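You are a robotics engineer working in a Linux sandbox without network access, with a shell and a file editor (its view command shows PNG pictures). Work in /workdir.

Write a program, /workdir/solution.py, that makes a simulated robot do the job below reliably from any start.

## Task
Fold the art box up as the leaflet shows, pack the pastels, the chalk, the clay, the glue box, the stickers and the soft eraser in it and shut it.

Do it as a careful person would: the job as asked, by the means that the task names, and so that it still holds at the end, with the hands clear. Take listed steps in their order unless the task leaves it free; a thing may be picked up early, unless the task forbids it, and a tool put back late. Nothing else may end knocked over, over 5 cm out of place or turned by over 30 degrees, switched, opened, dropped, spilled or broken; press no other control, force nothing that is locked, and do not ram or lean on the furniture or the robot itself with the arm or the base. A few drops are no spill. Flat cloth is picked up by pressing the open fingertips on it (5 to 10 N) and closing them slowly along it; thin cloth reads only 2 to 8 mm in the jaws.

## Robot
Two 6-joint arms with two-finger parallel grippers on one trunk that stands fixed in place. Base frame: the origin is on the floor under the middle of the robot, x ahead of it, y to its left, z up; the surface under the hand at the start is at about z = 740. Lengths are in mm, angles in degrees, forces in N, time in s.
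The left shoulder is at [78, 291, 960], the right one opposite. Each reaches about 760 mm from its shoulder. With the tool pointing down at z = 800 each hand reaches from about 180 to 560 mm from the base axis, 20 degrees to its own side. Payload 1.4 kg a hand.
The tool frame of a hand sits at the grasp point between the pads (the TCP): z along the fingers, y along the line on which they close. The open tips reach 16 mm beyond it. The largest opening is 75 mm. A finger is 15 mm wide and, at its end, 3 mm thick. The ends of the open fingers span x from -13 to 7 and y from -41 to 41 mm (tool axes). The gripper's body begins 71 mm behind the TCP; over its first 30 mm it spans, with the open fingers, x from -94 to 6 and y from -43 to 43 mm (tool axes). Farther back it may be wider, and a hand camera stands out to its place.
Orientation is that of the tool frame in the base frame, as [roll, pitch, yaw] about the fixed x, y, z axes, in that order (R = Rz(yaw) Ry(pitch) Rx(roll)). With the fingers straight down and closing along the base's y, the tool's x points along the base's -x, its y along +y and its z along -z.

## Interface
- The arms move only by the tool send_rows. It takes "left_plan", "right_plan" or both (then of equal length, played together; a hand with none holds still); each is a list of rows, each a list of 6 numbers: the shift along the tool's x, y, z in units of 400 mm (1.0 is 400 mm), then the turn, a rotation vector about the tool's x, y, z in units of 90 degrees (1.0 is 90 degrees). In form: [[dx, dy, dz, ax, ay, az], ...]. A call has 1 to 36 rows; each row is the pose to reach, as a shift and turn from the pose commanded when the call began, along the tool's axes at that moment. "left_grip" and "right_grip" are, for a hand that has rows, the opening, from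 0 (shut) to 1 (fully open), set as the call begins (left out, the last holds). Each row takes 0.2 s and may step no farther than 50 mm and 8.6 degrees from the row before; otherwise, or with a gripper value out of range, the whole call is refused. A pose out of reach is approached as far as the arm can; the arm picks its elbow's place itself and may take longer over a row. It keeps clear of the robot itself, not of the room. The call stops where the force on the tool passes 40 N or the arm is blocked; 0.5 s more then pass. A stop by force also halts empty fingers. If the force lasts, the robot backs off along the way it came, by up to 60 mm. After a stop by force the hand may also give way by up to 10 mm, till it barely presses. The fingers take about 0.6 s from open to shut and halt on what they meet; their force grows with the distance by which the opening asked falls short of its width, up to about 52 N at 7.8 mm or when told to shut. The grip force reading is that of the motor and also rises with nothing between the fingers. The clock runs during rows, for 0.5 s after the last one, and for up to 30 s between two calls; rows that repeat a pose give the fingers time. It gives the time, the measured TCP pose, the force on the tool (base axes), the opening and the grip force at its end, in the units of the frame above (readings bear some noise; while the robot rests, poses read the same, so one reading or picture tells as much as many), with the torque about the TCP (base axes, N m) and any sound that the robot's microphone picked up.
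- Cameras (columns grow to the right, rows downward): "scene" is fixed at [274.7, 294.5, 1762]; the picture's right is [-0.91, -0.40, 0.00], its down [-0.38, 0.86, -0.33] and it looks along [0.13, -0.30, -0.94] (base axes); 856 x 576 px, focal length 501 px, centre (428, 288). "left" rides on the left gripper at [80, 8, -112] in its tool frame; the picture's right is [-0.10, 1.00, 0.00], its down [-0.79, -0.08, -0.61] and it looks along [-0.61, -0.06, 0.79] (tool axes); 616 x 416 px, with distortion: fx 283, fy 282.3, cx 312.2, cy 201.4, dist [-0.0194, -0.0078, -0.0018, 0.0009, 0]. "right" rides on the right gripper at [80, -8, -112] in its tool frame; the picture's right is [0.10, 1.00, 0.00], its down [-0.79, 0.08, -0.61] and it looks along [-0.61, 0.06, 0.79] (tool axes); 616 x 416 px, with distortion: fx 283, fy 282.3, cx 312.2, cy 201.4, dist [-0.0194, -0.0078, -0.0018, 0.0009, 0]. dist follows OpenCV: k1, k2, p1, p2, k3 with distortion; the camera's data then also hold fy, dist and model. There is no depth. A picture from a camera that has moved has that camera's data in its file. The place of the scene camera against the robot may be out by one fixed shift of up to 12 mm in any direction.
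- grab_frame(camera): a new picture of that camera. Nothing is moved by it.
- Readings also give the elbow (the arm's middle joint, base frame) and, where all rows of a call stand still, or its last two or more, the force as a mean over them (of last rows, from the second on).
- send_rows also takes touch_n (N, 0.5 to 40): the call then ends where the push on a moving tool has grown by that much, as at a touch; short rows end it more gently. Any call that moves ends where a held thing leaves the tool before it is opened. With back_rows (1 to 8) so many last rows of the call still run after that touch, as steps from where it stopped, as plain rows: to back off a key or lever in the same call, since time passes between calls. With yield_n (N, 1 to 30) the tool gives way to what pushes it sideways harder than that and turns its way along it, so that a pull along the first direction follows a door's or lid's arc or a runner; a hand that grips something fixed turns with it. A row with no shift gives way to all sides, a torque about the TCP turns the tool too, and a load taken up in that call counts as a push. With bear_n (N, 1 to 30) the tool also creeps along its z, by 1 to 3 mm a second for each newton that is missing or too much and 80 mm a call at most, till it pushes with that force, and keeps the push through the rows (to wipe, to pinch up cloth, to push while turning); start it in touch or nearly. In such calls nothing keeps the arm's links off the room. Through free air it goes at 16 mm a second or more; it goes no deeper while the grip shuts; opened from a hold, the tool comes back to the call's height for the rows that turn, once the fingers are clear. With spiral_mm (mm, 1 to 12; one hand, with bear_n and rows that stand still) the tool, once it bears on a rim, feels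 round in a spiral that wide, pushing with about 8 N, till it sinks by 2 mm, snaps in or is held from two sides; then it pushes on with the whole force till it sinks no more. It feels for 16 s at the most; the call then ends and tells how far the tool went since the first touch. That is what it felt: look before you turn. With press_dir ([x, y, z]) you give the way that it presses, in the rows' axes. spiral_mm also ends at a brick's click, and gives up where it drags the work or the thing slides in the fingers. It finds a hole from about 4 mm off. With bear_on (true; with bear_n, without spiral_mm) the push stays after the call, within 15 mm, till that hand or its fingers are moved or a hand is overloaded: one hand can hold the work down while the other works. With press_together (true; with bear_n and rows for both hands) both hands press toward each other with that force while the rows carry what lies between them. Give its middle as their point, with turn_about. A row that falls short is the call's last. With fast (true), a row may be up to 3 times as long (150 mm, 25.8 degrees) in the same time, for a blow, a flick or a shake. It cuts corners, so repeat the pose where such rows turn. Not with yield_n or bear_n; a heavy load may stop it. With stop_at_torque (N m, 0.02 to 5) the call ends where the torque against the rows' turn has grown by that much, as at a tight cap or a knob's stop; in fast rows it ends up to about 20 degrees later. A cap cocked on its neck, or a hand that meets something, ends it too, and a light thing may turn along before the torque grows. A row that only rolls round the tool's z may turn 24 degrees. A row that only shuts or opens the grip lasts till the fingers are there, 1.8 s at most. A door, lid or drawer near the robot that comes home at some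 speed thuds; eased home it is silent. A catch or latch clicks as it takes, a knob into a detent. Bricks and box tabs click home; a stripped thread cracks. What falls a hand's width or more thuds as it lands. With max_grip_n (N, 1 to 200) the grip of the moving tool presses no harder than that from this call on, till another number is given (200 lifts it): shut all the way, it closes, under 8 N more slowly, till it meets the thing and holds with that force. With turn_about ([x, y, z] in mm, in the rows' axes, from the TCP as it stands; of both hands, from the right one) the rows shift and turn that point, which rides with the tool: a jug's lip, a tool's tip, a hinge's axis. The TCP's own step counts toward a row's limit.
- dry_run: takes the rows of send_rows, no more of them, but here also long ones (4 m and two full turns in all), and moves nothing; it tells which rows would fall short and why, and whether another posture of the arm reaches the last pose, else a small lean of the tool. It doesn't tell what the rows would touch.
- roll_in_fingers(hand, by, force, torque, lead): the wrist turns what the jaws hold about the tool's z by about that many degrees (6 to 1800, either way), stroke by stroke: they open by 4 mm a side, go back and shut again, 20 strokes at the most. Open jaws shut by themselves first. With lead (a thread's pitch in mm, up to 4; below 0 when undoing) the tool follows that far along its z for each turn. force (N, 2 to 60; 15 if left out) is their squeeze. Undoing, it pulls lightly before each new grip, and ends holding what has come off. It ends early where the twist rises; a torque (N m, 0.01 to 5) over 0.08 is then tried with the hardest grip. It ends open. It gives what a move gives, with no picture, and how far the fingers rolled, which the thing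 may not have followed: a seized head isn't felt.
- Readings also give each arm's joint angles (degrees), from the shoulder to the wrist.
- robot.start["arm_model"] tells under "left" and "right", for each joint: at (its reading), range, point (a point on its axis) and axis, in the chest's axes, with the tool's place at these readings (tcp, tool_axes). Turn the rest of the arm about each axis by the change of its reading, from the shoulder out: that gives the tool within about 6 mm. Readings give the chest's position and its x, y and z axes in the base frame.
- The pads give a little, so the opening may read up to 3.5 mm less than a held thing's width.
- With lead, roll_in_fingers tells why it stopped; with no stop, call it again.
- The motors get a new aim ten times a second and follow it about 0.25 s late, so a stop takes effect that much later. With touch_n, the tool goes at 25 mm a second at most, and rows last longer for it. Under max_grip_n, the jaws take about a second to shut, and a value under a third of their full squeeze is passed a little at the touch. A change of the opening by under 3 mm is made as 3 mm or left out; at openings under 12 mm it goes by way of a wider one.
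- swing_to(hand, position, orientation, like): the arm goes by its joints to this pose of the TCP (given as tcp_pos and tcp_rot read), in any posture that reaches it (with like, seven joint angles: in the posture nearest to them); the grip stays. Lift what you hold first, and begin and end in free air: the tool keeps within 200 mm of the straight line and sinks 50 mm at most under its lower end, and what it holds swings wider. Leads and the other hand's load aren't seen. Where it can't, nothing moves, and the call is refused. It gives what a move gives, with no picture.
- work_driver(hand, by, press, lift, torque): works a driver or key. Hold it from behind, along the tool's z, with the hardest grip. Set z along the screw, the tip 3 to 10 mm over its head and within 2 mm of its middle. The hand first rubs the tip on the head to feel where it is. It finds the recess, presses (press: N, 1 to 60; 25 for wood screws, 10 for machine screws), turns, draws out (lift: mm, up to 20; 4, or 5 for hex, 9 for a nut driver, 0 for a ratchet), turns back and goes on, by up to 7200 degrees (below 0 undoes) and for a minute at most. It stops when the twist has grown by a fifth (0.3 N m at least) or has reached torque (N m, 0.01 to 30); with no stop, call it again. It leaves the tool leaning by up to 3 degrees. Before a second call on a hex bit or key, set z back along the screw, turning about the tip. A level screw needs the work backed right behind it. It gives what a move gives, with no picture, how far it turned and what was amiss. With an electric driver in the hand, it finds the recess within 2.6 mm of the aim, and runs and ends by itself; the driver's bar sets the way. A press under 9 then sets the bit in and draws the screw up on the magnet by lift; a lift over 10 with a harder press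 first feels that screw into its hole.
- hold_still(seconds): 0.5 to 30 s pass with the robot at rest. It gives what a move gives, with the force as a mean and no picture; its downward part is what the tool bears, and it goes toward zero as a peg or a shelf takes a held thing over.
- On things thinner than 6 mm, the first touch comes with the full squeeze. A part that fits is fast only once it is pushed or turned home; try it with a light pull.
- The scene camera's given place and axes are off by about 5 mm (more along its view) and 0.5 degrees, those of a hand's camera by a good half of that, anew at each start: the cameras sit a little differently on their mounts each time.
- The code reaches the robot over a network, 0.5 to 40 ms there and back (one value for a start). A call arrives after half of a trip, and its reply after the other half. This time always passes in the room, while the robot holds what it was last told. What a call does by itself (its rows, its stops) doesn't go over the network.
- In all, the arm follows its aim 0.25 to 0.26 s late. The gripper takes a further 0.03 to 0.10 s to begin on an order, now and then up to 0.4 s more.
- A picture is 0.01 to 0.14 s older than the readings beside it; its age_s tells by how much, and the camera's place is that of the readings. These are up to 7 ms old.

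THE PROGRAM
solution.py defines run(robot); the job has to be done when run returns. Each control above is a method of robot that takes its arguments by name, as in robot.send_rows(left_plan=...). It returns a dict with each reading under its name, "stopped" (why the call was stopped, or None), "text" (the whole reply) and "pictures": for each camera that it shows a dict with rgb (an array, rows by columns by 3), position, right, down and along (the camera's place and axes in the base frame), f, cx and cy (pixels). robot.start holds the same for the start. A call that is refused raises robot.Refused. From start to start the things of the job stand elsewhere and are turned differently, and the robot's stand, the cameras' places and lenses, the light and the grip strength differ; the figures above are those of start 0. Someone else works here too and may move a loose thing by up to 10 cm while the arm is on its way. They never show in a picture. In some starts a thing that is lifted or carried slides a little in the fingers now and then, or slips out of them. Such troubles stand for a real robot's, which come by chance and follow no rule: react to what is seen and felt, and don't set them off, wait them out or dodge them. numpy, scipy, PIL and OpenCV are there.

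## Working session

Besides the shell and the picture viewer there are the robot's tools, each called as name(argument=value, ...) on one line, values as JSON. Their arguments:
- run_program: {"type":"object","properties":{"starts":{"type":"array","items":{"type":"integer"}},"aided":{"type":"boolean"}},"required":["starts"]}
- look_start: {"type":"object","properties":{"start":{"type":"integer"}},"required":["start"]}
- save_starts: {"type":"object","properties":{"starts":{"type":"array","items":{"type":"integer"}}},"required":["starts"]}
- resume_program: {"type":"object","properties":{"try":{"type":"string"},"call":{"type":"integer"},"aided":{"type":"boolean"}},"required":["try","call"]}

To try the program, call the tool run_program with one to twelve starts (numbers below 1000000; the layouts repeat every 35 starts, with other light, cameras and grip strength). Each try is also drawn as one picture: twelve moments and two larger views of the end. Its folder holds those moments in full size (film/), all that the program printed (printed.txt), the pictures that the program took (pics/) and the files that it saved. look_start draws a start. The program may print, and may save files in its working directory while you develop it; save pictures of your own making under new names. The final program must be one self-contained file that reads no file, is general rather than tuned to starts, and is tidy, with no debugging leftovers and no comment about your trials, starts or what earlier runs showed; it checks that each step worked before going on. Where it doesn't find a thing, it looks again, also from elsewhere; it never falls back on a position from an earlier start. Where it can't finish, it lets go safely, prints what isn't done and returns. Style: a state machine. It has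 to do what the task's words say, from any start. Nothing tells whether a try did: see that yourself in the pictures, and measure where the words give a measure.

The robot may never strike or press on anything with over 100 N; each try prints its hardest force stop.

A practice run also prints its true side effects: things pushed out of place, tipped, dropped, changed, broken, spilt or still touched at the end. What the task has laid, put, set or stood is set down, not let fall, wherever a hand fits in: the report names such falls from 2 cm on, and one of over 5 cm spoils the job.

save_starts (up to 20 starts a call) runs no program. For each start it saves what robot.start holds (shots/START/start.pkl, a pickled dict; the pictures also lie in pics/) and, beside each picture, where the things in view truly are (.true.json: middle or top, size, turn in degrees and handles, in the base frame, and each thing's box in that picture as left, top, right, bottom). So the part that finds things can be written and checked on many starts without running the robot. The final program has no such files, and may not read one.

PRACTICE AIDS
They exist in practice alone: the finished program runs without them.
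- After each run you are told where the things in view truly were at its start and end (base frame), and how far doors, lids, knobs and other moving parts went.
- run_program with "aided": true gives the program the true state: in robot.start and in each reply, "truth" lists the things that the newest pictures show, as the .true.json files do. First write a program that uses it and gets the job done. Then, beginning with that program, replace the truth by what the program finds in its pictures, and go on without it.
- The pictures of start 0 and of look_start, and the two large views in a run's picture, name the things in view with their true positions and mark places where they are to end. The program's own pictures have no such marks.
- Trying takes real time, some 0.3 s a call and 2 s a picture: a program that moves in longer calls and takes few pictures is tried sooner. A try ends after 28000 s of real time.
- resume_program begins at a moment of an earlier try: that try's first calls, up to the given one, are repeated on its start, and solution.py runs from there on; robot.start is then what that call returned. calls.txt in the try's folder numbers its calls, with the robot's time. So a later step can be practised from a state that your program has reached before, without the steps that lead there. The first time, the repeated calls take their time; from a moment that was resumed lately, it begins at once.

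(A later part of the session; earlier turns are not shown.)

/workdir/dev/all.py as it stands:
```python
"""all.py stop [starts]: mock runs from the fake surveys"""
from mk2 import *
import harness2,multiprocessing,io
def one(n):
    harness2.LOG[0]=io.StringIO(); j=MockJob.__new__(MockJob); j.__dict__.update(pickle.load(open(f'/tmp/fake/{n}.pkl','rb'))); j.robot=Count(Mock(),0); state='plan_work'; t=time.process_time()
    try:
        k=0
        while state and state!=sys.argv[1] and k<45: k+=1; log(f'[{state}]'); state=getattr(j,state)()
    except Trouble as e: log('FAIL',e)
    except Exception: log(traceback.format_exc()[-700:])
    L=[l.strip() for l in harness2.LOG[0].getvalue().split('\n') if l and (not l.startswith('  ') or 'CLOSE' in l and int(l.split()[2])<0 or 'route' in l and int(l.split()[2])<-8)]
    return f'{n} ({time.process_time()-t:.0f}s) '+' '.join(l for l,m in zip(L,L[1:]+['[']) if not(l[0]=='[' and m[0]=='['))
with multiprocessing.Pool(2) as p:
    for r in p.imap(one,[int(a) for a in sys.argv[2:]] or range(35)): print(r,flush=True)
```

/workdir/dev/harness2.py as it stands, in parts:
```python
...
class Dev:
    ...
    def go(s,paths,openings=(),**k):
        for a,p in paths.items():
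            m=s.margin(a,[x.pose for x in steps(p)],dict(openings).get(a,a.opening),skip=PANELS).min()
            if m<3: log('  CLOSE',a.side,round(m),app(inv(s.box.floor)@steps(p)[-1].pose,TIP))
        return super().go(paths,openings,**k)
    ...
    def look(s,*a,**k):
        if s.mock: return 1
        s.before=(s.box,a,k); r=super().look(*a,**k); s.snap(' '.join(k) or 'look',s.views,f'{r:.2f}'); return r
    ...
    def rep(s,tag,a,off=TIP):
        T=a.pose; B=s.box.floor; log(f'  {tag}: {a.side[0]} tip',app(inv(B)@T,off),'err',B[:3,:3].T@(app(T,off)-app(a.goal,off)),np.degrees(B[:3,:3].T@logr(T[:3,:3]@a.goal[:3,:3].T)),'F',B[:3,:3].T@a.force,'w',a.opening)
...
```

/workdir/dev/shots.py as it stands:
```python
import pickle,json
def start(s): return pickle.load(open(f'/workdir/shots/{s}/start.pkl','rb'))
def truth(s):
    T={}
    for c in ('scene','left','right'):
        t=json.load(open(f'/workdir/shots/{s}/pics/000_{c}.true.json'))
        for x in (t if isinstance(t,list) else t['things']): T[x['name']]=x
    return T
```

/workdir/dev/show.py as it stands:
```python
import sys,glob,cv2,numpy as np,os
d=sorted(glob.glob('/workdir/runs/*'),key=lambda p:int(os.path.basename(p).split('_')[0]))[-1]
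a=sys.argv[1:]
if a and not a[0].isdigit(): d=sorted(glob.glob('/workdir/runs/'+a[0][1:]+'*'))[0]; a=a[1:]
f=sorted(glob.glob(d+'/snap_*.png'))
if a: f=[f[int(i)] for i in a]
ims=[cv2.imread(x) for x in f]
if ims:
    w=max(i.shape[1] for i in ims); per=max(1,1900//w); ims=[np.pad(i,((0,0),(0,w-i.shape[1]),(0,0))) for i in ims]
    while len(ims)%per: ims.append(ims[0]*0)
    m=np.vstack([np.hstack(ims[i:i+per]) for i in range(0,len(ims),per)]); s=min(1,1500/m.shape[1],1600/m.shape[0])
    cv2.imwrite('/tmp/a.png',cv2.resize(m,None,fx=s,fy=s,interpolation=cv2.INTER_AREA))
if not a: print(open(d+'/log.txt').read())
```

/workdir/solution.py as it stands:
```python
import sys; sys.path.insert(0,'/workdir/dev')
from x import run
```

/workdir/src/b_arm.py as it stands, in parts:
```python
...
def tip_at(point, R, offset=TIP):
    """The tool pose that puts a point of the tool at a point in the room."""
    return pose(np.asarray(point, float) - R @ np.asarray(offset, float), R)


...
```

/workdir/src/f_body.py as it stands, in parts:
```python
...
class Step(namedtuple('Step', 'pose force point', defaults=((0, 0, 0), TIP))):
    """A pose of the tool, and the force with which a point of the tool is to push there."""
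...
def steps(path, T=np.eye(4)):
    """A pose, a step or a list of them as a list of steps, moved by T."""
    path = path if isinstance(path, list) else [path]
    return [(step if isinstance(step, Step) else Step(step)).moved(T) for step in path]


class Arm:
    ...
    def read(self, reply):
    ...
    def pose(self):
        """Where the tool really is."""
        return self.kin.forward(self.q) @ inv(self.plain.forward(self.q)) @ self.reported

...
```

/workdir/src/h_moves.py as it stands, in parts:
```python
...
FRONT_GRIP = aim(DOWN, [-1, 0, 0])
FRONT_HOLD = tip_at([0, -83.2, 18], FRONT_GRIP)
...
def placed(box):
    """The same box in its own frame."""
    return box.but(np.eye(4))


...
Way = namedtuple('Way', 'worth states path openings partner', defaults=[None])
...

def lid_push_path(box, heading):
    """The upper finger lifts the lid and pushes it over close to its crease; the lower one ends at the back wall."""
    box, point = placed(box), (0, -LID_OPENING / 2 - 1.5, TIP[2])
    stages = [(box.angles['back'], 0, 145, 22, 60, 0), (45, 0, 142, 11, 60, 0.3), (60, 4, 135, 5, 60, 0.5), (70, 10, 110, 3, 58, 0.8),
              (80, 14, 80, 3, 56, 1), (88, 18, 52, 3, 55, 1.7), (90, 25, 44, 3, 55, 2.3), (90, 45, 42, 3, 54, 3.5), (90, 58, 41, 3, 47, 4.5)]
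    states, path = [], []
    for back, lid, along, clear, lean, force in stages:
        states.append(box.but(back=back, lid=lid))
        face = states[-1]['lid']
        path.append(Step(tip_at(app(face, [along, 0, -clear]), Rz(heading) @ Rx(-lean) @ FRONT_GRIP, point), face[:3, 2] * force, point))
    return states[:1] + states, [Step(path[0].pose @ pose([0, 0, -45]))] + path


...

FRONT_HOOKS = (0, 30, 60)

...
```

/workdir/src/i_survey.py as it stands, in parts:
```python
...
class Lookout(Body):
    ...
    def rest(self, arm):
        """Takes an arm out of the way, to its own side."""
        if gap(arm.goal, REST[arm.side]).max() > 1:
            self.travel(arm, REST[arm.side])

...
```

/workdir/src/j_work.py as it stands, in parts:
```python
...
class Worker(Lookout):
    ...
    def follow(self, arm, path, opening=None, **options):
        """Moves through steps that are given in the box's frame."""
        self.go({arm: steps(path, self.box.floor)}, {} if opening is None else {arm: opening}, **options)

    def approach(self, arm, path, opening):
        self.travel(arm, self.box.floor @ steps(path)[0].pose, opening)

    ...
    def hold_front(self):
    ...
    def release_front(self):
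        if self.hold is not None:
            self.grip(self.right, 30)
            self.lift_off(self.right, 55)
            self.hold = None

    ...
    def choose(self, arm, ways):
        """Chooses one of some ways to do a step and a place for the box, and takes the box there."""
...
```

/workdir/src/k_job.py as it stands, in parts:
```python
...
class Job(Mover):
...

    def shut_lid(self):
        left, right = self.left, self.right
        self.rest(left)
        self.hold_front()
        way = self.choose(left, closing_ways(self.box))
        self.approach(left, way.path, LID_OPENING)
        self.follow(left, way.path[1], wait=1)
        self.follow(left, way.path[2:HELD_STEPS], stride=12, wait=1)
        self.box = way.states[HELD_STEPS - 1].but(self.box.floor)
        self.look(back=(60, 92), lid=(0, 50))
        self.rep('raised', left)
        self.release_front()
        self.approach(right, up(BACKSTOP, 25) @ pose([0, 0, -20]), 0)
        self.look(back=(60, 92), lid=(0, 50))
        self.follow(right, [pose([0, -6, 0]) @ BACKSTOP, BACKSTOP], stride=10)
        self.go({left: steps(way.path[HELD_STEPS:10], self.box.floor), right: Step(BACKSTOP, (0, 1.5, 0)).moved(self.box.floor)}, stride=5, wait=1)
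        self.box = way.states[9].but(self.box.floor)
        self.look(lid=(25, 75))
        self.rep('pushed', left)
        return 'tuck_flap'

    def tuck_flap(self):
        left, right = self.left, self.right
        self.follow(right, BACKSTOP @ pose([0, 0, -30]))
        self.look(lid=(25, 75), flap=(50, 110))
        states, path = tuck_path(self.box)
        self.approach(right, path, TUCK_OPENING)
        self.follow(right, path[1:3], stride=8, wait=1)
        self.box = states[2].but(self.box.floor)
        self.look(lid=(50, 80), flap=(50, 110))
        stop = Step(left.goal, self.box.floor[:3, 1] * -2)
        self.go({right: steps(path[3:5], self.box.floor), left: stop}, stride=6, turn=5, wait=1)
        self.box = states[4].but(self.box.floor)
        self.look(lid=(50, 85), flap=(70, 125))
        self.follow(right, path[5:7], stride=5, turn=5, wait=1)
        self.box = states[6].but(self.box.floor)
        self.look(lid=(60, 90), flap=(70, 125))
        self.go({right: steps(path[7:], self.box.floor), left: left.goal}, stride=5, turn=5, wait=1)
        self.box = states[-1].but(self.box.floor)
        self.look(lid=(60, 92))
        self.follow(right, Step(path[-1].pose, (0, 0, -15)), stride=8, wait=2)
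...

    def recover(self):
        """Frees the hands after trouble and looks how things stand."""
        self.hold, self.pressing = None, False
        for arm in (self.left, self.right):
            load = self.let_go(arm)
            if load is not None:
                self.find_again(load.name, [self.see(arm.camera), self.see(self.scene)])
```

View /tmp/a.png

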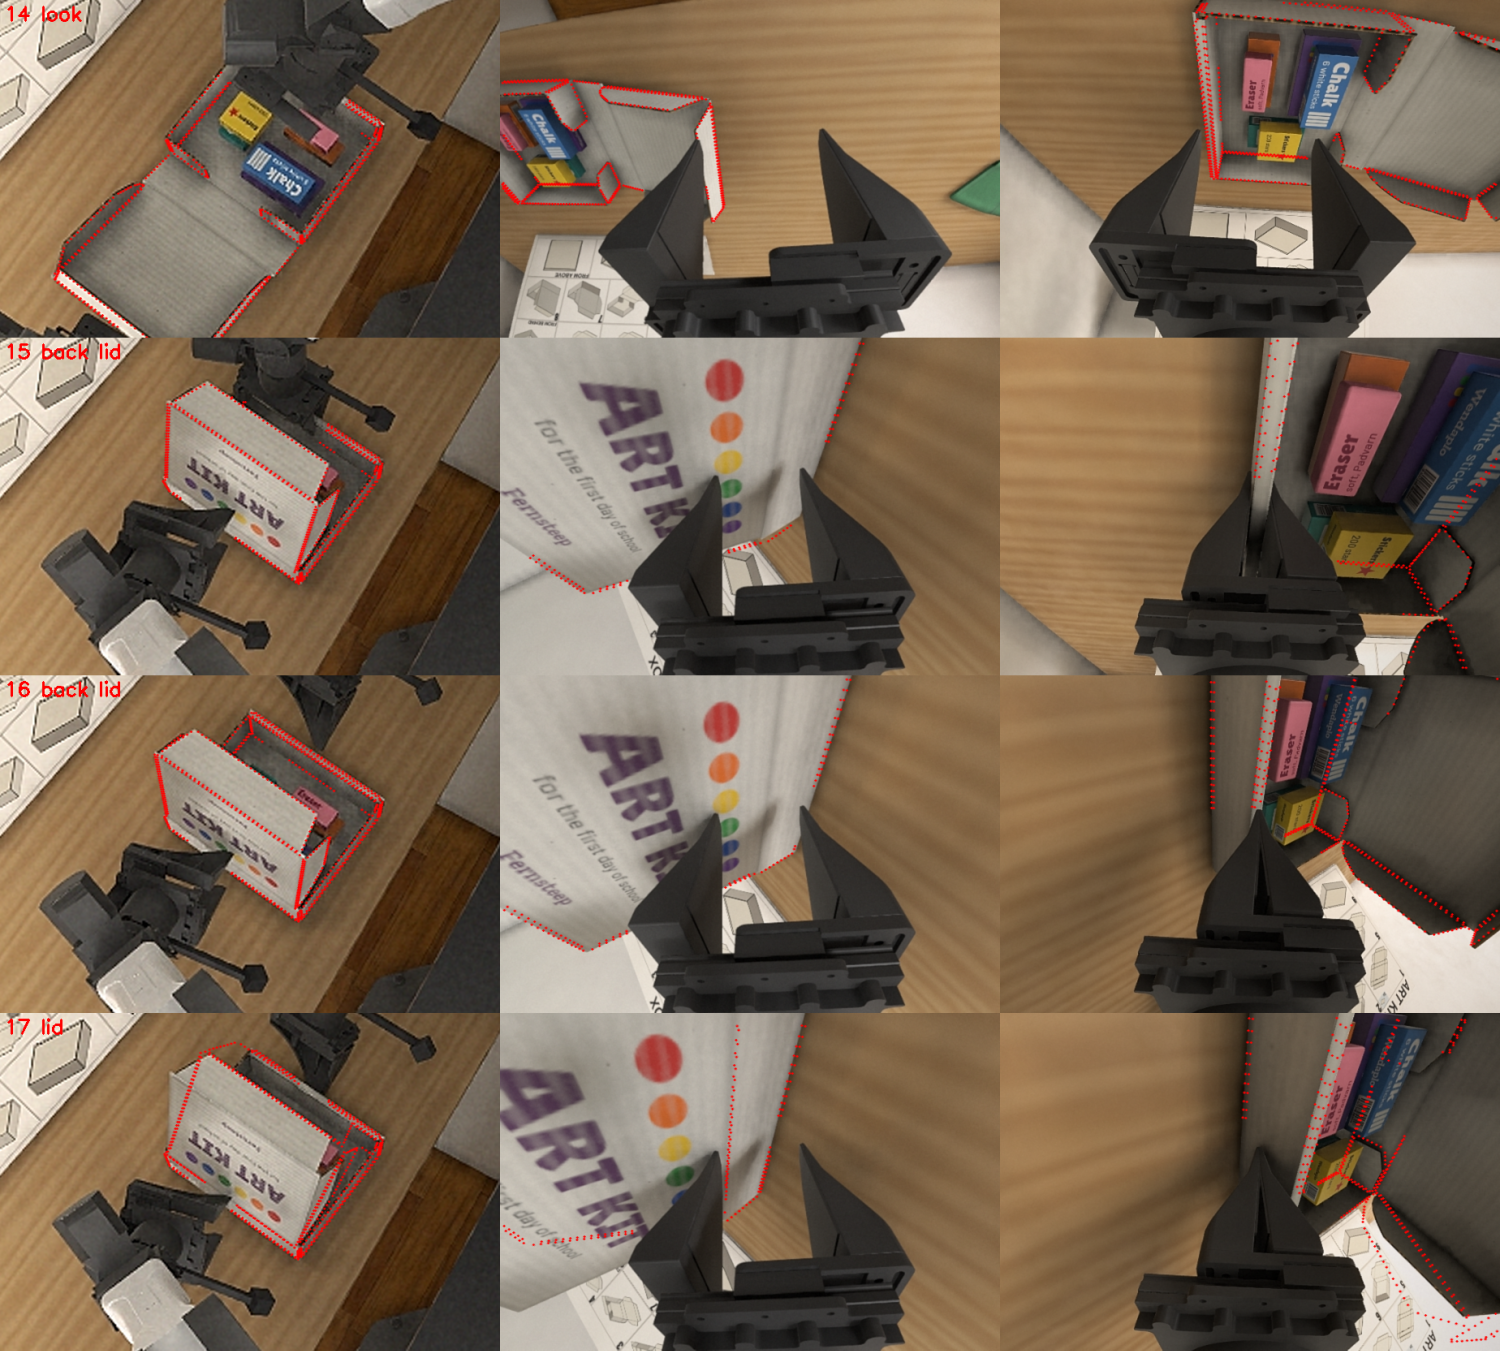

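```bash
cd /workdir; python3 - <<'E'
p='src/h_moves.py'; s=open(p).read()
a=s.index("def lid_push_path"); b=s.index("FRONT_HOOKS = ")
s=s[:a]+'''# the back wall's and the lid's angles, the fingertips' distance from the lid's crease and from its face, their lean and push
LID_RAISING = ((45, 0, 142, 11, 60, 0.3), (60, 4, 135, 5, 60, 0.5), (70, 10, 110, 4, 58, 0.8), (80, 14, 80, 4, 56, 1),
               (88, 16, 52, 4, 55, 2), (90, 18, 45, 4, 55, 3), (90, 22, 70, 4, 55, 1.7))
LID_LOWERING = ((90, 35, 78, 4, 52, 1.7), (90, 50, 86, 4, 46, 2), (90, 62, 92, 3, 40, 2), (90, 70, 96, 3, 35, 2))
LID_TUCKING = ((90, 73, 98, 3, 35, 2), (90, 77, 98, 3, 35, 2.5), (90, 81, 98, 3, 35, 3))
LID_HOME = ((90, 85, 110, 3, 32, 3), (90, 90, 125, 2, 30, 3))


def lid_step(box, heading, back, lid, along, clear, lean, force):
    """The shut fingers push on the lid's outer face."""
    face = placed(box).but(back=back, lid=lid)['lid']
    return Step(tip_at(app(face, [along, 0, -clear]), Rz(heading) @ Rx(-lean) @ FRONT_GRIP), face[:3, 2] * force)


def flap_step(box, lid, flap, force=0, clear=4):
    """The shut fingers push on the flap's outer face."""
    face = placed(box).but(back=90, lid=lid, flap=flap)['flap']
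    return Step(tip_at(app(face, [27 - 0.9 * max(lid - 73, 0), 0, -clear]), Rx(40) @ FRONT_GRIP), face[:3, 2] * force)


def closing_ways(box):
    """The left hand's ways to push the lid shut, with what the right hand does meanwhile."""
    ways, box = [], placed(box)
    stages = [(box.angles['back'], 0, 145, 22, 60, 0), *LID_RAISING, *LID_LOWERING, *LID_TUCKING, *LID_HOME]
    states = [box.but(back=back, lid=lid) for back, lid, *_ in stages[:1] + stages]
    partner = [FRONT_HOLD] * (2 + len(LID_RAISING)) + [flap_step(box, 70, 88, clear=25).pose] * len(LID_LOWERING)
    partner += [flap_step(box, stage[1], 104).pose for stage in LID_TUCKING] + partner[-1:] * len(LID_HOME)
    for heading in (0, -15, 15, -30, 30):
        path = [lid_step(box, heading, *stage) for stage in stages]
        ways.append(Way(-abs(heading) / 4, states, [Step(path[0].pose @ pose([0, 0, -45]))] + path, [0] * len(states), partner))
    return ways


'''+s[b:]
open(p,'w').write(s)
p='src/k_job.py'; s=open(p).read()
a=s.index("    def shut_lid"); b=s.index("    def recover")
s=s[:a]+'''    def shut_lid(self):
        left, right = self.left, self.right
        self.rest(left)
        self.hold_front()
        way = self.choose(left, closing_ways(self.box))
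        raised, lowered, tucked = np.cumsum([2 + len(LID_RAISING), len(LID_LOWERING), len(LID_TUCKING)])

        def see(k, tag):
            self.box = way.states[k].but(self.box.floor)
            self.look(back=(60, 92), lid=(max(self.box.angles['lid'] - 40, 0), 95))
            self.rep(tag, left)

        self.approach(left, way.path, 0)
        self.follow(left, way.path[1], wait=1)
        self.follow(left, way.path[2:raised - 1], stride=12, wait=20)
        see(raised - 2, 'dwelt')
        self.follow(left, way.path[raised - 1], stride=8)
        self.release_front()
        self.approach(right, way.partner[raised], 0)
        see(raised - 1, 'raised')
        self.follow(left, way.path[raised:raised + 2], stride=8, wait=1)
        see(raised + 1, 'half')
        self.follow(left, way.path[raised + 2:lowered], stride=8, wait=1)
        see(lowered - 1, 'lowered')
        self.follow(right, [flap_step(self.box, 70, 88), flap_step(self.box, 71, 106, 2.5)], stride=6, wait=1)
        self.look(lid=(50, 85), flap=(70, 125))
        self.rep('flap', right)
        flap = [flap_step(self.box, stage[1], angle, 2.5) for stage, angle in zip(LID_TUCKING, (106, 104, 97))]
        self.go({left: steps(way.path[lowered:tucked], self.box.floor), right: steps(flap, self.box.floor)}, stride=4, wait=1)
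        self.look(lid=(50, 90), flap=(70, 125))
        self.rep('tucked', left)
        self.follow(right, way.partner[-1], stride=10)
        self.follow(left, way.path[tucked:], stride=6, wait=1)
        see(-1, 'home')
        self.follow(left, Step(way.path[-1].pose, (0, 0, -12)), stride=6, wait=25)
        see(-1, 'pressed')
        self.go({left: [up(left.pose, 3), up(left.pose, 25)]}, stride=4, wait=3)
        see(-1, 'off')
        self.go({left: up(left.pose, 80)}, stride=8, wait=3)
        see(-1, 'away')
        return None

'''+s[b:]
open(p,'w').write(s)
E
cd dev; python3 mk2.py - shut_lid 053_start1; grep -n "^4[56][0-9] \|^23[5-9] \|^24[0-9] " ../runs/053_start1/calls.txt | head -40; tail -2 ../runs/053_start1/calls.txt
```

```text
resume 053_start1 call 462
resume /workdir/runs/053_start1/k2_shut_lid_809.30.pkl 809.3
plan 8
== None at call 482, 862 s, cpu 0.2
 mock ok
235:235 495.3 s hold_still
236:236 495.4 s grab_frame
237:237 495.4 s grab_frame
238:238 498.2 s send_rows
239:239 498.2 s grab_frame
240:240 498.3 s grab_frame
241:241 499.6 s send_rows
242:242 499.7 s grab_frame
243:243 499.7 s grab_frame
244:244 500.7 s send_rows
245:245 501.6 s send_rows
246:246 501.7 s grab_frame
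247:247 501.7 s grab_frame
248:248 503.2 s send_rows
249:249 503.3 s grab_frame
450:450 787.4 s send_rows
451:451 787.5 s grab_frame
452:452 787.5 s grab_frame
453:453 788.6 s send_rows
454:454 790.6 s send_rows
455:455 794.2 s send_rows
456:456 795.8 s send_rows
457:457 800.9 s send_rows
458:458 802.9 s send_rows
459:459 804.6 s send_rows
460:460 806.2 s send_rows
461:461 808.1 s send_rows
462:462 809.3 s send_rows
463:463 809.3 s grab_frame
464:464 809.4 s grab_frame
465:465 809.5 s grab_frame
466:466 809.6 s grab_frame
467:467 809.7 s grab_frame
468:468 811.8 s send_rows
469:469 813.2 s send_rows
515 859.4 s grab_frame
516 859.5 s grab_frame
```

```bash
cd /workdir/dev; ls /tmp/fake | wc -l; (nohup timeout 1800 python3 all.py - > /tmp/all1.txt 2>&1 &) ; sleep 1; echo started
```

```text
36
started
```

resume_program(try="053_start1", call=462, aided=true)

```text
start 1: the program ran to its end; ended at 868 s after 50 calls; force stops 0; side effects: art box lid is still touched; picture: runs/054_start1/film.png
truly, at the start (base frame, mm): art box middle [451.0, -93.0, 741.0], turned -18.0 degrees; pastels middle [402.0, 380.0, 748.0], turned -176.0 degrees; art box inside top [452.0, -92.0, 743.0], turned -18.0 degrees; chalk middle [520.0, 353.0, 750.0], turned -43.0 degrees; clay middle [404.0, 477.0, 749.0], turned 125.0 degrees; glue box middle [311.0, -371.0, 750.0], turned -176.0 degrees; stickers middle [406.0, -365.0, 750.0], turned 68.0 degrees; soft eraser middle [561.0, -368.0, 748.0], turned -144.0 degrees; art box left front ear middle [294.0, -160.0, 741.0], turned to -0.0 degrees (shut 90.0, open 0.0); art box left side middle [329.0, -53.0, 741.0], turned to 0.0 degrees (shut 90.0, open 0.0); art box front wall middle [416.0, -201.0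, 741.0], turned to -0.0 degrees (shut 90.0, open 0.0); art box wall top middle [406.0, -229.0, 741.0], turned to -0.0 degrees (shut 90.0, open 0.0); art box inner wall middle [397.0, -257.0, 741.0], turned to -0.0 degrees (shut 90.0, open 0.0); art box left back ear middle [365.0, 54.0, 741.0], turned to 0.0 degrees (shut 90.0, open 0.0); art box back wall middle [486.0, 14.0, 741.0], turned to -0.0 degrees (shut 90.0, open 0.0); art box right front ear middle [537.0, -240.0, 741.0], turned to -0.0 degrees (shut 90.0, open 0.0)
truly, at the end (base frame, mm): art box middle [404.0, -198.0, 741.0], turned -11.0 degrees; pastels middle [375.0, -157.0, 751.0], turned 169.0 degrees; art box inside top [405.0, -196.0, 743.0], turned -11.0 degrees; chalk middle [379.0, -154.0, 770.0], turned -10.0 degrees; clay middle [361.0, -219.0, 752.0], turned 169.0 degrees; glue box middle [452.0, -207.0, 753.0], turned -100.0 degrees; stickers middle [447.0, -205.0, 773.0], turned -9.0 degrees; soft eraser middle [365.0, -224.0, 769.0], turned 168.0 degrees; art box lid middle [423.0, -98.0, 875.0], turned to 6.4 degrees (shut 90.0, open 0.0); art box lid flap middle [420.0, -114.0, 959.0], turned to 87.1 degrees (shut 90.0, open 0.0); art box left lid wing middle [323.0, -100.0, 880.0], turned to 87.8 degrees (shut 90.0, open 0.0); art box back wall middle [421.0, -108.0, 768.0], turned to 79.6 degrees (shut 90.0, open 0.0); art box wall top middle [389.0, -280.0, 795.0], turned to 79.6 degrees (shut 90.0, open 0.0); art box right lid wing middle [515.0, -136.0, 880.0], turned to 88.8 degrees (shut 90.0, open 0.0); art box left back ear middle [349.0, -103.0, 768.0], turned to 89.9 degrees (shut 90.0, open 0.0); art box inner wall middle [389.0, -276.0, 770.0], turned to 99.5 degrees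 (shut 90.0, open 0.0)
truly, parts that move: art box left front ear turns from 90 (shut) to 0 (open) degrees: -0 at the start, -0 to -0 on the way, -0 at the end; art box left side turns from 90 (shut) to 0 (open) degrees: 0 at the start, 0 to 89.7 on the way, 89.6 at the end; art box front wall turns from 90 (shut) to 0 (open) degrees: -0 at the start, -0 to 90.2 on the way, 89.6 at the end; art box wall top turns from 90 (shut) to 0 (open) degrees: -0 at the start, -0 to 81 on the way, 79.6 at the end; art box inner wall turns from 90 (shut) to 0 (open) degrees: -0 at the start, -0 to 100.3 on the way, 99.5 at the end; art box left back ear turns from 90 (shut) to 0 (open) degrees: 0 at the start, 0 to 90.2 on the way, 89.9 at the end; art box back wall turns from 90 (shut) to 0 (open) degrees: -0 at the start, -0 to 90.5 on the way, 79.6 at the end; art box right front ear turns from 90 (shut) to 0 (open) degrees: -0 at the start, -0 to -0 on the way, -0 at the end
```

```bash
cd /workdir; cut -c1-210 runs/054_start1/log.txt; cut -c1-330 /tmp/all1.txt; cd dev; python3 show.py r054_start1 0 1 2 3
```

```text
resume /workdir/runs/053_start1/k2_shut_lid_809.30.pkl 809.5
  CLOSE right 1 [  0.  -83.2  18. ]
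  front: r tip [  0.3 -82.7  19.1] err [0.3 0.5 1.1] [-0.1 -0.1  0. ] F [-1.2 -0.6 -0. ] w 8.7
plan 8
SNAP 0 back lid 0.84 [421. -57.] -5 err [ 0.3  1.9 -0.1] tilt 0 top=85/80 inner=94/100 back=91 lid=13
  dwelt: l tip [-0.3 75.6 98.5] err [-0.8  0.3  1.2] [-0.3 -0.4 -0.3] F [-0.7  1.6  1. ] w 0.0
SNAP 1 back lid 0.85 [420. -68.] -6 err [ 0.3  0.8 -0. ] tilt 0 top=85/80 inner=94/100 back=90 lid=10
  raised: l tip [ -0.7  78.1 114.9] err [ 0.1  3.1 -4.7] [0.2 0.  0.1] F [ 0.1  1.6 -0.5] w 0.0
SNAP 2 back lid 0.49 [420. -74.] -9 err [-0.4 50.6 -0.4] tilt 0 top=85/80 inner=94/100 back=91 lid=63/7
  half: l tip [ -5.6  32.4 105.3] err [-3.6  2.9 -6.2] [ 0.8  0.6 -0. ] F [-1.2 -0.1  0.5] w 0.0
SNAP 3 back lid 0.41 [422. -73.] -9 err [-0.2 85.1  0.1] tilt 0 top=85/80 inner=94/100 back=66/90 lid=89/6
  lowered: l tip [-4.1  2.2 82.9] err [-1.9  6.3 -5.8] [1.  0.7 0.3] F [-0.8  1.9  1. ] w 0.0
SNAP 4 lid flap 0.40 [422. -67.] -7 err [-1.5 91.7  2. ] tilt 0 top=85/80 inner=94/100 back=65/90 lid=85/6 flap=90?
  flap: r tip [ -0.1 -72.4  84.6] err [1.3 7.  5. ] [ 1.6 -0.4  0.4] F [ 0.4  0.5 -0. ] w 0.0
SNAP 5 lid flap 0.41 [421. -70.] -8 err [-1.9 94.2  2. ] tilt 0 top=85/80 inner=94/100 back=65/83 lid=86/4 flap=92?
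  tucked: l tip [-4.2  3.  59.7] err [ -4.4   9.8 -11.6] [2.4 1.4 0.3] F [-1.6  2.  -0. ] w 0.0
  OFF left [15.5  1.1] call 497 [36.9 57.7 64.7 40.4 68.8 49.8] [37.6 59.1 65.1 39.5 69.5 50.1]
SNAP 6 back lid 0.28 [424. -71.] -8 err [ -2.5 123.6   2. ] tilt 0 top=85/80 inner=94/100 back=64/81 lid=69/3
  home: l tip [ -4.2 -24.8  51.3] err [-1.8 12.3 -3.8] [2.  1.1 0.5] F [-1.1  2.9  3.5] w 0.0
  OFF left [70.2  9.8] call 501 [36.9 59.  62.2 43.1 69.4 48.9] [37.5 63.9 64.9 44.3 74.1 48. ]
SNAP 7 back lid 0.38 [425. -71.] -8 err [ -2.4 125.    2.6] tilt 0 top=85/80 inner=94/100 back=68/80 lid=86/5
  pressed: l tip [ -4.7 -23.   48.3] err [-4.2 16.2 -6.8] [3.3 1.7 0.7] F [-0.6  3.9 14.7] w 0.3
SNAP 8 back lid 0.34 [424. -71.] -8 err [ -2.4 124.9   2.4] tilt 0 top=85/80 inner=94/100 back=65/78 lid=89/6
  off: l tip [ -7.5 -20.   65.2] err [-2.9  2.8 -8.2] [0.5 1.2 0.1] F [-0.4  0.7 -0.8] w 0.0
SNAP 9 back lid 0.27 [424. -73.] -8 err [ -2.3 123.    2.2] tilt 0 top=85/80 inner=94/100 back=70/80 lid=87/6
  away: l tip [ -9.4 -15.6 137.6] err [-1.7  2.6 -7.6] [0.6 0.8 0.1] F [-0.5 -0.6 -1.7] w 0.0
== None at call 509, 868 s, cpu 3.2
0 (46s) [plan_work] work 1.9 [415. -44.] -20 ['chalk'] 0 left [6] CLOSE left -2 [-244.   470.5    1.6] [front_ears] plan 12 [front_ears] plan -24 [front_ears] plan 12 [back_ears] plan 13 [back_ears] plan 7 (array([395., -30.]), 10) [raise_lid] plan 7 (array([420.,  -5.]), 10) [fold_wings] plan 11 (array([445.,  -5.]), -6) [fold_
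1 (58s) [plan_work] work 11.8 [415. -76.] -20 [] 0 left [7] [front_ears] plan 12 [front_ears] plan -27 [front_ears] plan 12 [back_ears] plan 13 [back_ears] plan 6 (array([345., -80.]), 2) [raise_lid] plan 9 [fold_wings] plan 11 (array([345., -80.]), -22) [fold_wings] plan 13 (array([ 345., -130.]), 2) [fold_wings] plan 13 (array
2 (56s) [plan_work] work 9.5 [ 400. -140.] -15 [] 0 right [6, 6] [front_ears] plan 12 [front_ears] plan -35 [front_ears] plan 12 [back_ears] plan 13 [back_ears] plan 7 (array([345., -80.]), 2) [raise_lid] plan 9 [fold_wings] plan 11 (array([345., -80.]), -22) [fold_wings] plan 13 (array([ 345., -130.]), 2) [fold_wings] plan 13 (
3 (63s) [plan_work] work 4.6 [400. -28.] -15 ['chalk'] 0 right [7] CLOSE left -2 [294.9 410.3   1.6] [front_ears] plan 12 [front_ears] plan -26 [front_ears] plan 12 [back_ears] plan 13 [back_ears] plan 7 (array([395., -30.]), 10) [raise_lid] plan 6 (array([370., -55.]), 2) [fold_wings] plan 11 (array([395., -55.]), -14) [fold_wi
4 (3s) [plan_work] FAIL there is no room to fold the box 0 721
5 (59s) [plan_work] work 5.4 [385. -44.] -10 ['soft eraser'] 0 left [7, 7] CLOSE left -18 [-131.9 -219.4    5.5] CLOSE left -24 [-131.9 -219.4   45.5] CLOSE left -2 [-25.3 430.8   5.5] [carry_blank] CLOSE left -3 [-140.4   38.5   60.3] [front_ears] plan 12 [front_ears] plan -32 [front_ears] plan 12 [back_ears] plan 9 (array([395
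6 (60s) [plan_work] work 10.4 [400. -76.] -20 [] 0 right [-5] [front_ears] plan 12 [front_ears] plan -24 [front_ears] plan 12 [back_ears] plan 13 [back_ears] plan 5 (array([ 345., -130.]), 10) [raise_lid] plan 5 (array([ 445., -130.]), -6) [fold_wings] plan 16 [fold_wings] plan 15 (array([ 420., -130.]), 10) [fold_wings] plan 13
7 (3s) [plan_work] FAIL there is no room to fold the box 0 992
8 (59s) [plan_work] work 9.3 [400. -60.] -15 [] 0 right [7] [front_ears] plan 12 [front_ears] plan -30 [front_ears] plan 12 [back_ears] plan 13 [back_ears] plan 7 (array([345., -55.]), 2) [raise_lid] plan 6 (array([345., -80.]), 2) [fold_wings] plan 11 (array([345., -80.]), -22) [fold_wings] plan 13 (array([ 345., -130.]), 2) [f
9 (3s) [plan_work] FAIL there is no room to fold the box 1 925
10 (3s) [plan_work] FAIL there is no room to fold the box 0 1752
11 (42s) [plan_work] work 9.0 [415. -76.] -20 [] 30 left [7] [front_ears] plan 12 [front_ears] plan -27 [front_ears] plan 12 [back_ears] plan 13 [back_ears] plan 6 (array([420., -80.]), 18) [raise_lid] plan 5 (array([ 445., -130.]), -6) [fold_wings] plan 16 [fold_wings] plan 15 (array([ 420., -130.]), 10) [fold_wings] plan 13 [f
12 (55s) [plan_work] work 8.3 [400. -92.] -15 [] 0 right [7] [front_ears] plan 12 [front_ears] plan -32 [front_ears] plan 12 [back_ears] plan 13 [back_ears] plan 7 (array([345., -80.]), 2) [raise_lid] plan 9 [fold_wings] plan 11 (array([345., -80.]), -22) [fold_wings] plan 13 (array([ 345., -130.]), 2) [fold_wings] plan 13 (arra
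13 (42s) [plan_work] work 8.0 [ 400. -108.] -10 [] 0 right [5, -1] [front_ears] plan 12 [front_ears] plan -37 [front_ears] plan 12 [back_ears] plan 13 [back_ears] plan 7 (array([ 395., -105.]), 18) [raise_lid] plan 5 (array([ 445., -130.]), -6) [fold_wings] plan 16 [fold_wings] plan 15 (array([ 420., -130.]), 10) [fold_wings] pl
14 (54s) [plan_work] work 11.2 [385. -44.] -10 [] 0 left [7, 6] [carry_blank] CLOSE left -3 [-140.4   38.5   60.3] [front_ears] plan 12 [front_ears] plan -32 [front_ears] plan 12 [back_ears] plan 9 (array([395., -55.]), -14) [back_ears] plan 7 (array([345., -55.]), 2) [raise_lid] plan 10 [fold_wings] plan 11 (array([345., -55.])
15 (52s) [plan_work] work 4.4 [385. -76.] -10 ['clay'] 0 left [7, 6] CLOSE left -2 [-14.  443.6   3.1] [carry_blank] CLOSE left -3 [-140.4   38.5   60.3] [front_ears] plan 12 [front_ears] plan -32 [front_ears] plan 12 [back_ears] plan 9 (array([395., -80.]), -14) [back_ears] plan 7 (array([345., -80.]), 2) [raise_lid] plan 9 [fo
16 (3s) [plan_work] work 4.9 [ 400. -140.] -15 ['soft eraser'] 0 right [7] FAIL the soft eraser cannot be moved to a better place
17 (53s) [plan_work] work 9.4 [400. -60.] -15 [] 0 right [7] [front_ears] plan 12 [front_ears] plan -30 [front_ears] plan 12 [back_ears] plan 13 [back_ears] plan 7 (array([345., -55.]), 2) [raise_lid] plan 10 [fold_wings] plan 11 (array([345., -55.]), -22) [fold_wings] plan 13 (array([ 345., -130.]), 2) [fold_wings] plan 13 (arr
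18 (48s) [plan_work] work 11.4 [385.   4.] -15 [] 0 left [7, 7] [front_ears] plan 9 [front_ears] plan -24 [front_ears] plan 12 [back_ears] plan 13 [back_ears] plan 8 (array([370.,  -5.]), 2) [raise_lid] plan 6 (array([370., -55.]), 2) [fold_wings] plan 11 (array([395., -55.]), -14) [fold_wings] plan 14 (array([395., -80.]), 10) 
19 (3s) [plan_work] FAIL there is no room to fold the box 1 925
20 (53s) [plan_work] work 11.4 [ 385. -124.] -20 [] 0 left [7] [front_ears] plan 12 [front_ears] plan -30 [front_ears] plan 12 [back_ears] plan 13 [back_ears] plan 7 (array([345., -80.]), 2) [raise_lid] plan 9 [fold_wings] plan 11 (array([345., -80.]), -22) [fold_wings] plan 13 (array([ 345., -130.]), 2) [fold_wings] plan 13 (ar
21 (55s) [plan_work] work 9.0 [430. -60.] -30 [] 0 right [0] [front_ears] plan 10 [front_ears] plan -21 [front_ears] plan 12 [back_ears] plan 9 [back_ears] plan 2 (array([ 420., -155.]), 26) [raise_lid] plan 5 (array([ 445., -130.]), -6) [fold_wings] plan 16 [fold_wings] plan 15 (array([ 420., -130.]), 10) [fold_wings] plan 13 [
22 (55s) [plan_work] work 4.8 [400. -92.] -20 ['clay'] 0 right [-1] CLOSE left -2 [323.8 413.2   3.1] [front_ears] plan 12 [front_ears] plan -27 [front_ears] plan 12 [back_ears] plan 13 [back_ears] plan 7 (array([345., -80.]), 2) [raise_lid] plan 9 [fold_wings] plan 11 (array([345., -80.]), -22) [fold_wings] plan 13 (array([ 345
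23 (54s) [plan_work] work 5.6 [ 400. -108.] -10 ['soft eraser'] 0 left [-1, -4] CLOSE right -2 [-115.6 -304.     3.2] [front_ears] plan 12 [front_ears] plan -37 [front_ears] plan 12 [back_ears] plan 13 [back_ears] plan 8 (array([345., -80.]), 2) [raise_lid] plan 9 [fold_wings] plan 11 (array([345., -80.]), -22) [fold_wings] plan
24 (3s) [plan_work] FAIL there is no room to fold the box 0 180
25 (56s) [plan_work] work 5.5 [ 400. -108.] -10 ['stickers'] 0 left [5, 1] CLOSE right -2 [-148.2 -329.8    1.6] [front_ears] plan 12 [front_ears] plan -37 [front_ears] plan 12 [back_ears] plan 13 [back_ears] plan 7 (array([ 370., -105.]), 10) [raise_lid] plan 6 (array([ 445., -130.]), -6) [fold_wings] plan 16 [fold_wings] plan 
26 (53s) [plan_work] work 11.6 [385. -92.] -10 [] 0 left [6, 6] [carry_blank] CLOSE left -3 [-140.4   38.5   60.3] [front_ears] plan 12 [front_ears] plan -32 [front_ears] plan 12 [back_ears] plan 9 (array([ 395., -105.]), -14) [back_ears] plan 7 (array([345., -80.]), 2) [raise_lid] plan 9 [fold_wings] plan 11 (array([345., -80.]
27 (55s) [plan_work] work 11.7 [ 385. -124.] -20 [] 0 left [7] [front_ears] plan 12 [front_ears] plan -30 [front_ears] plan 12 [back_ears] plan 13 [back_ears] plan 7 (array([ 370., -105.]), 10) [raise_lid] plan 6 (array([ 445., -130.]), -6) [fold_wings] plan 16 [fold_wings] plan 15 (array([ 420., -130.]), 10) [fold_wings] plan 1
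28 (4s) [plan_work] work 3.4 [ 460. -124.] -30 ['soft eraser'] 0 right [2] rake soft eraser [ 474. -297.] [ 376. -316.] CLOSE right -6 [-225.5 -140.    54. ] FAIL the soft eraser cannot be moved to a better place
29 (43s) [plan_work] work 7.7 [400. -92.] -10 [] 0 right [7] [front_ears] plan 12 [front_ears] plan -34 [front_ears] plan 12 [back_ears] plan 13 [back_ears] plan 7 (array([395., -80.]), 18) [raise_lid] plan 5 (array([ 445., -130.]), -6) [fold_wings] plan 16 [fold_wings] plan 15 (array([ 420., -130.]), 10) [fold_wings] plan 13 [f
30 (54s) [plan_work] work 9.7 [430. -28.] -25 [] 0 right [6, 0] [front_ears] plan 9 [front_ears] plan -24 [front_ears] plan 12 [back_ears] plan 13 [back_ears] plan 6 (array([370.,  -5.]), 2) [raise_lid] plan 5 (array([ 470., -105.]), -6) [fold_wings] plan 16 [fold_wings] plan 14 (array([ 470., -105.]), 18) [fold_wings] plan 16 [
31 (3s) [plan_work] FAIL there is no room to fold the box 1 925
32 (58s) [plan_work] work 3.8 [400. -44.] -20 ['stickers'] 0 right [7] CLOSE right -2 [ -73.7 -383.3    3.1] [front_ears] plan 11 [front_ears] plan -24 [front_ears] plan 12 [back_ears] plan 13 [back_ears] plan 7 (array([370.,  -5.]), 2) [raise_lid] plan 6 (array([370., -55.]), 2) [fold_wings] plan 11 (array([395., -55.]), -14) [
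33 (27s) [plan_work] work 1.2 [ 400. -108.] -10 [] 30 right [5] [front_ears] plan 12 [front_ears] plan -37 [front_ears] plan 12 [back_ears] plan 13 [back_ears] plan 5 (array([445., -80.]), 26) [raise_lid] plan 3 (array([445., -80.]), 10) [fold_wings] plan 11 (array([445., -80.]), -6) [fold_wings] plan 14 (array([445., -80.]), 26
```

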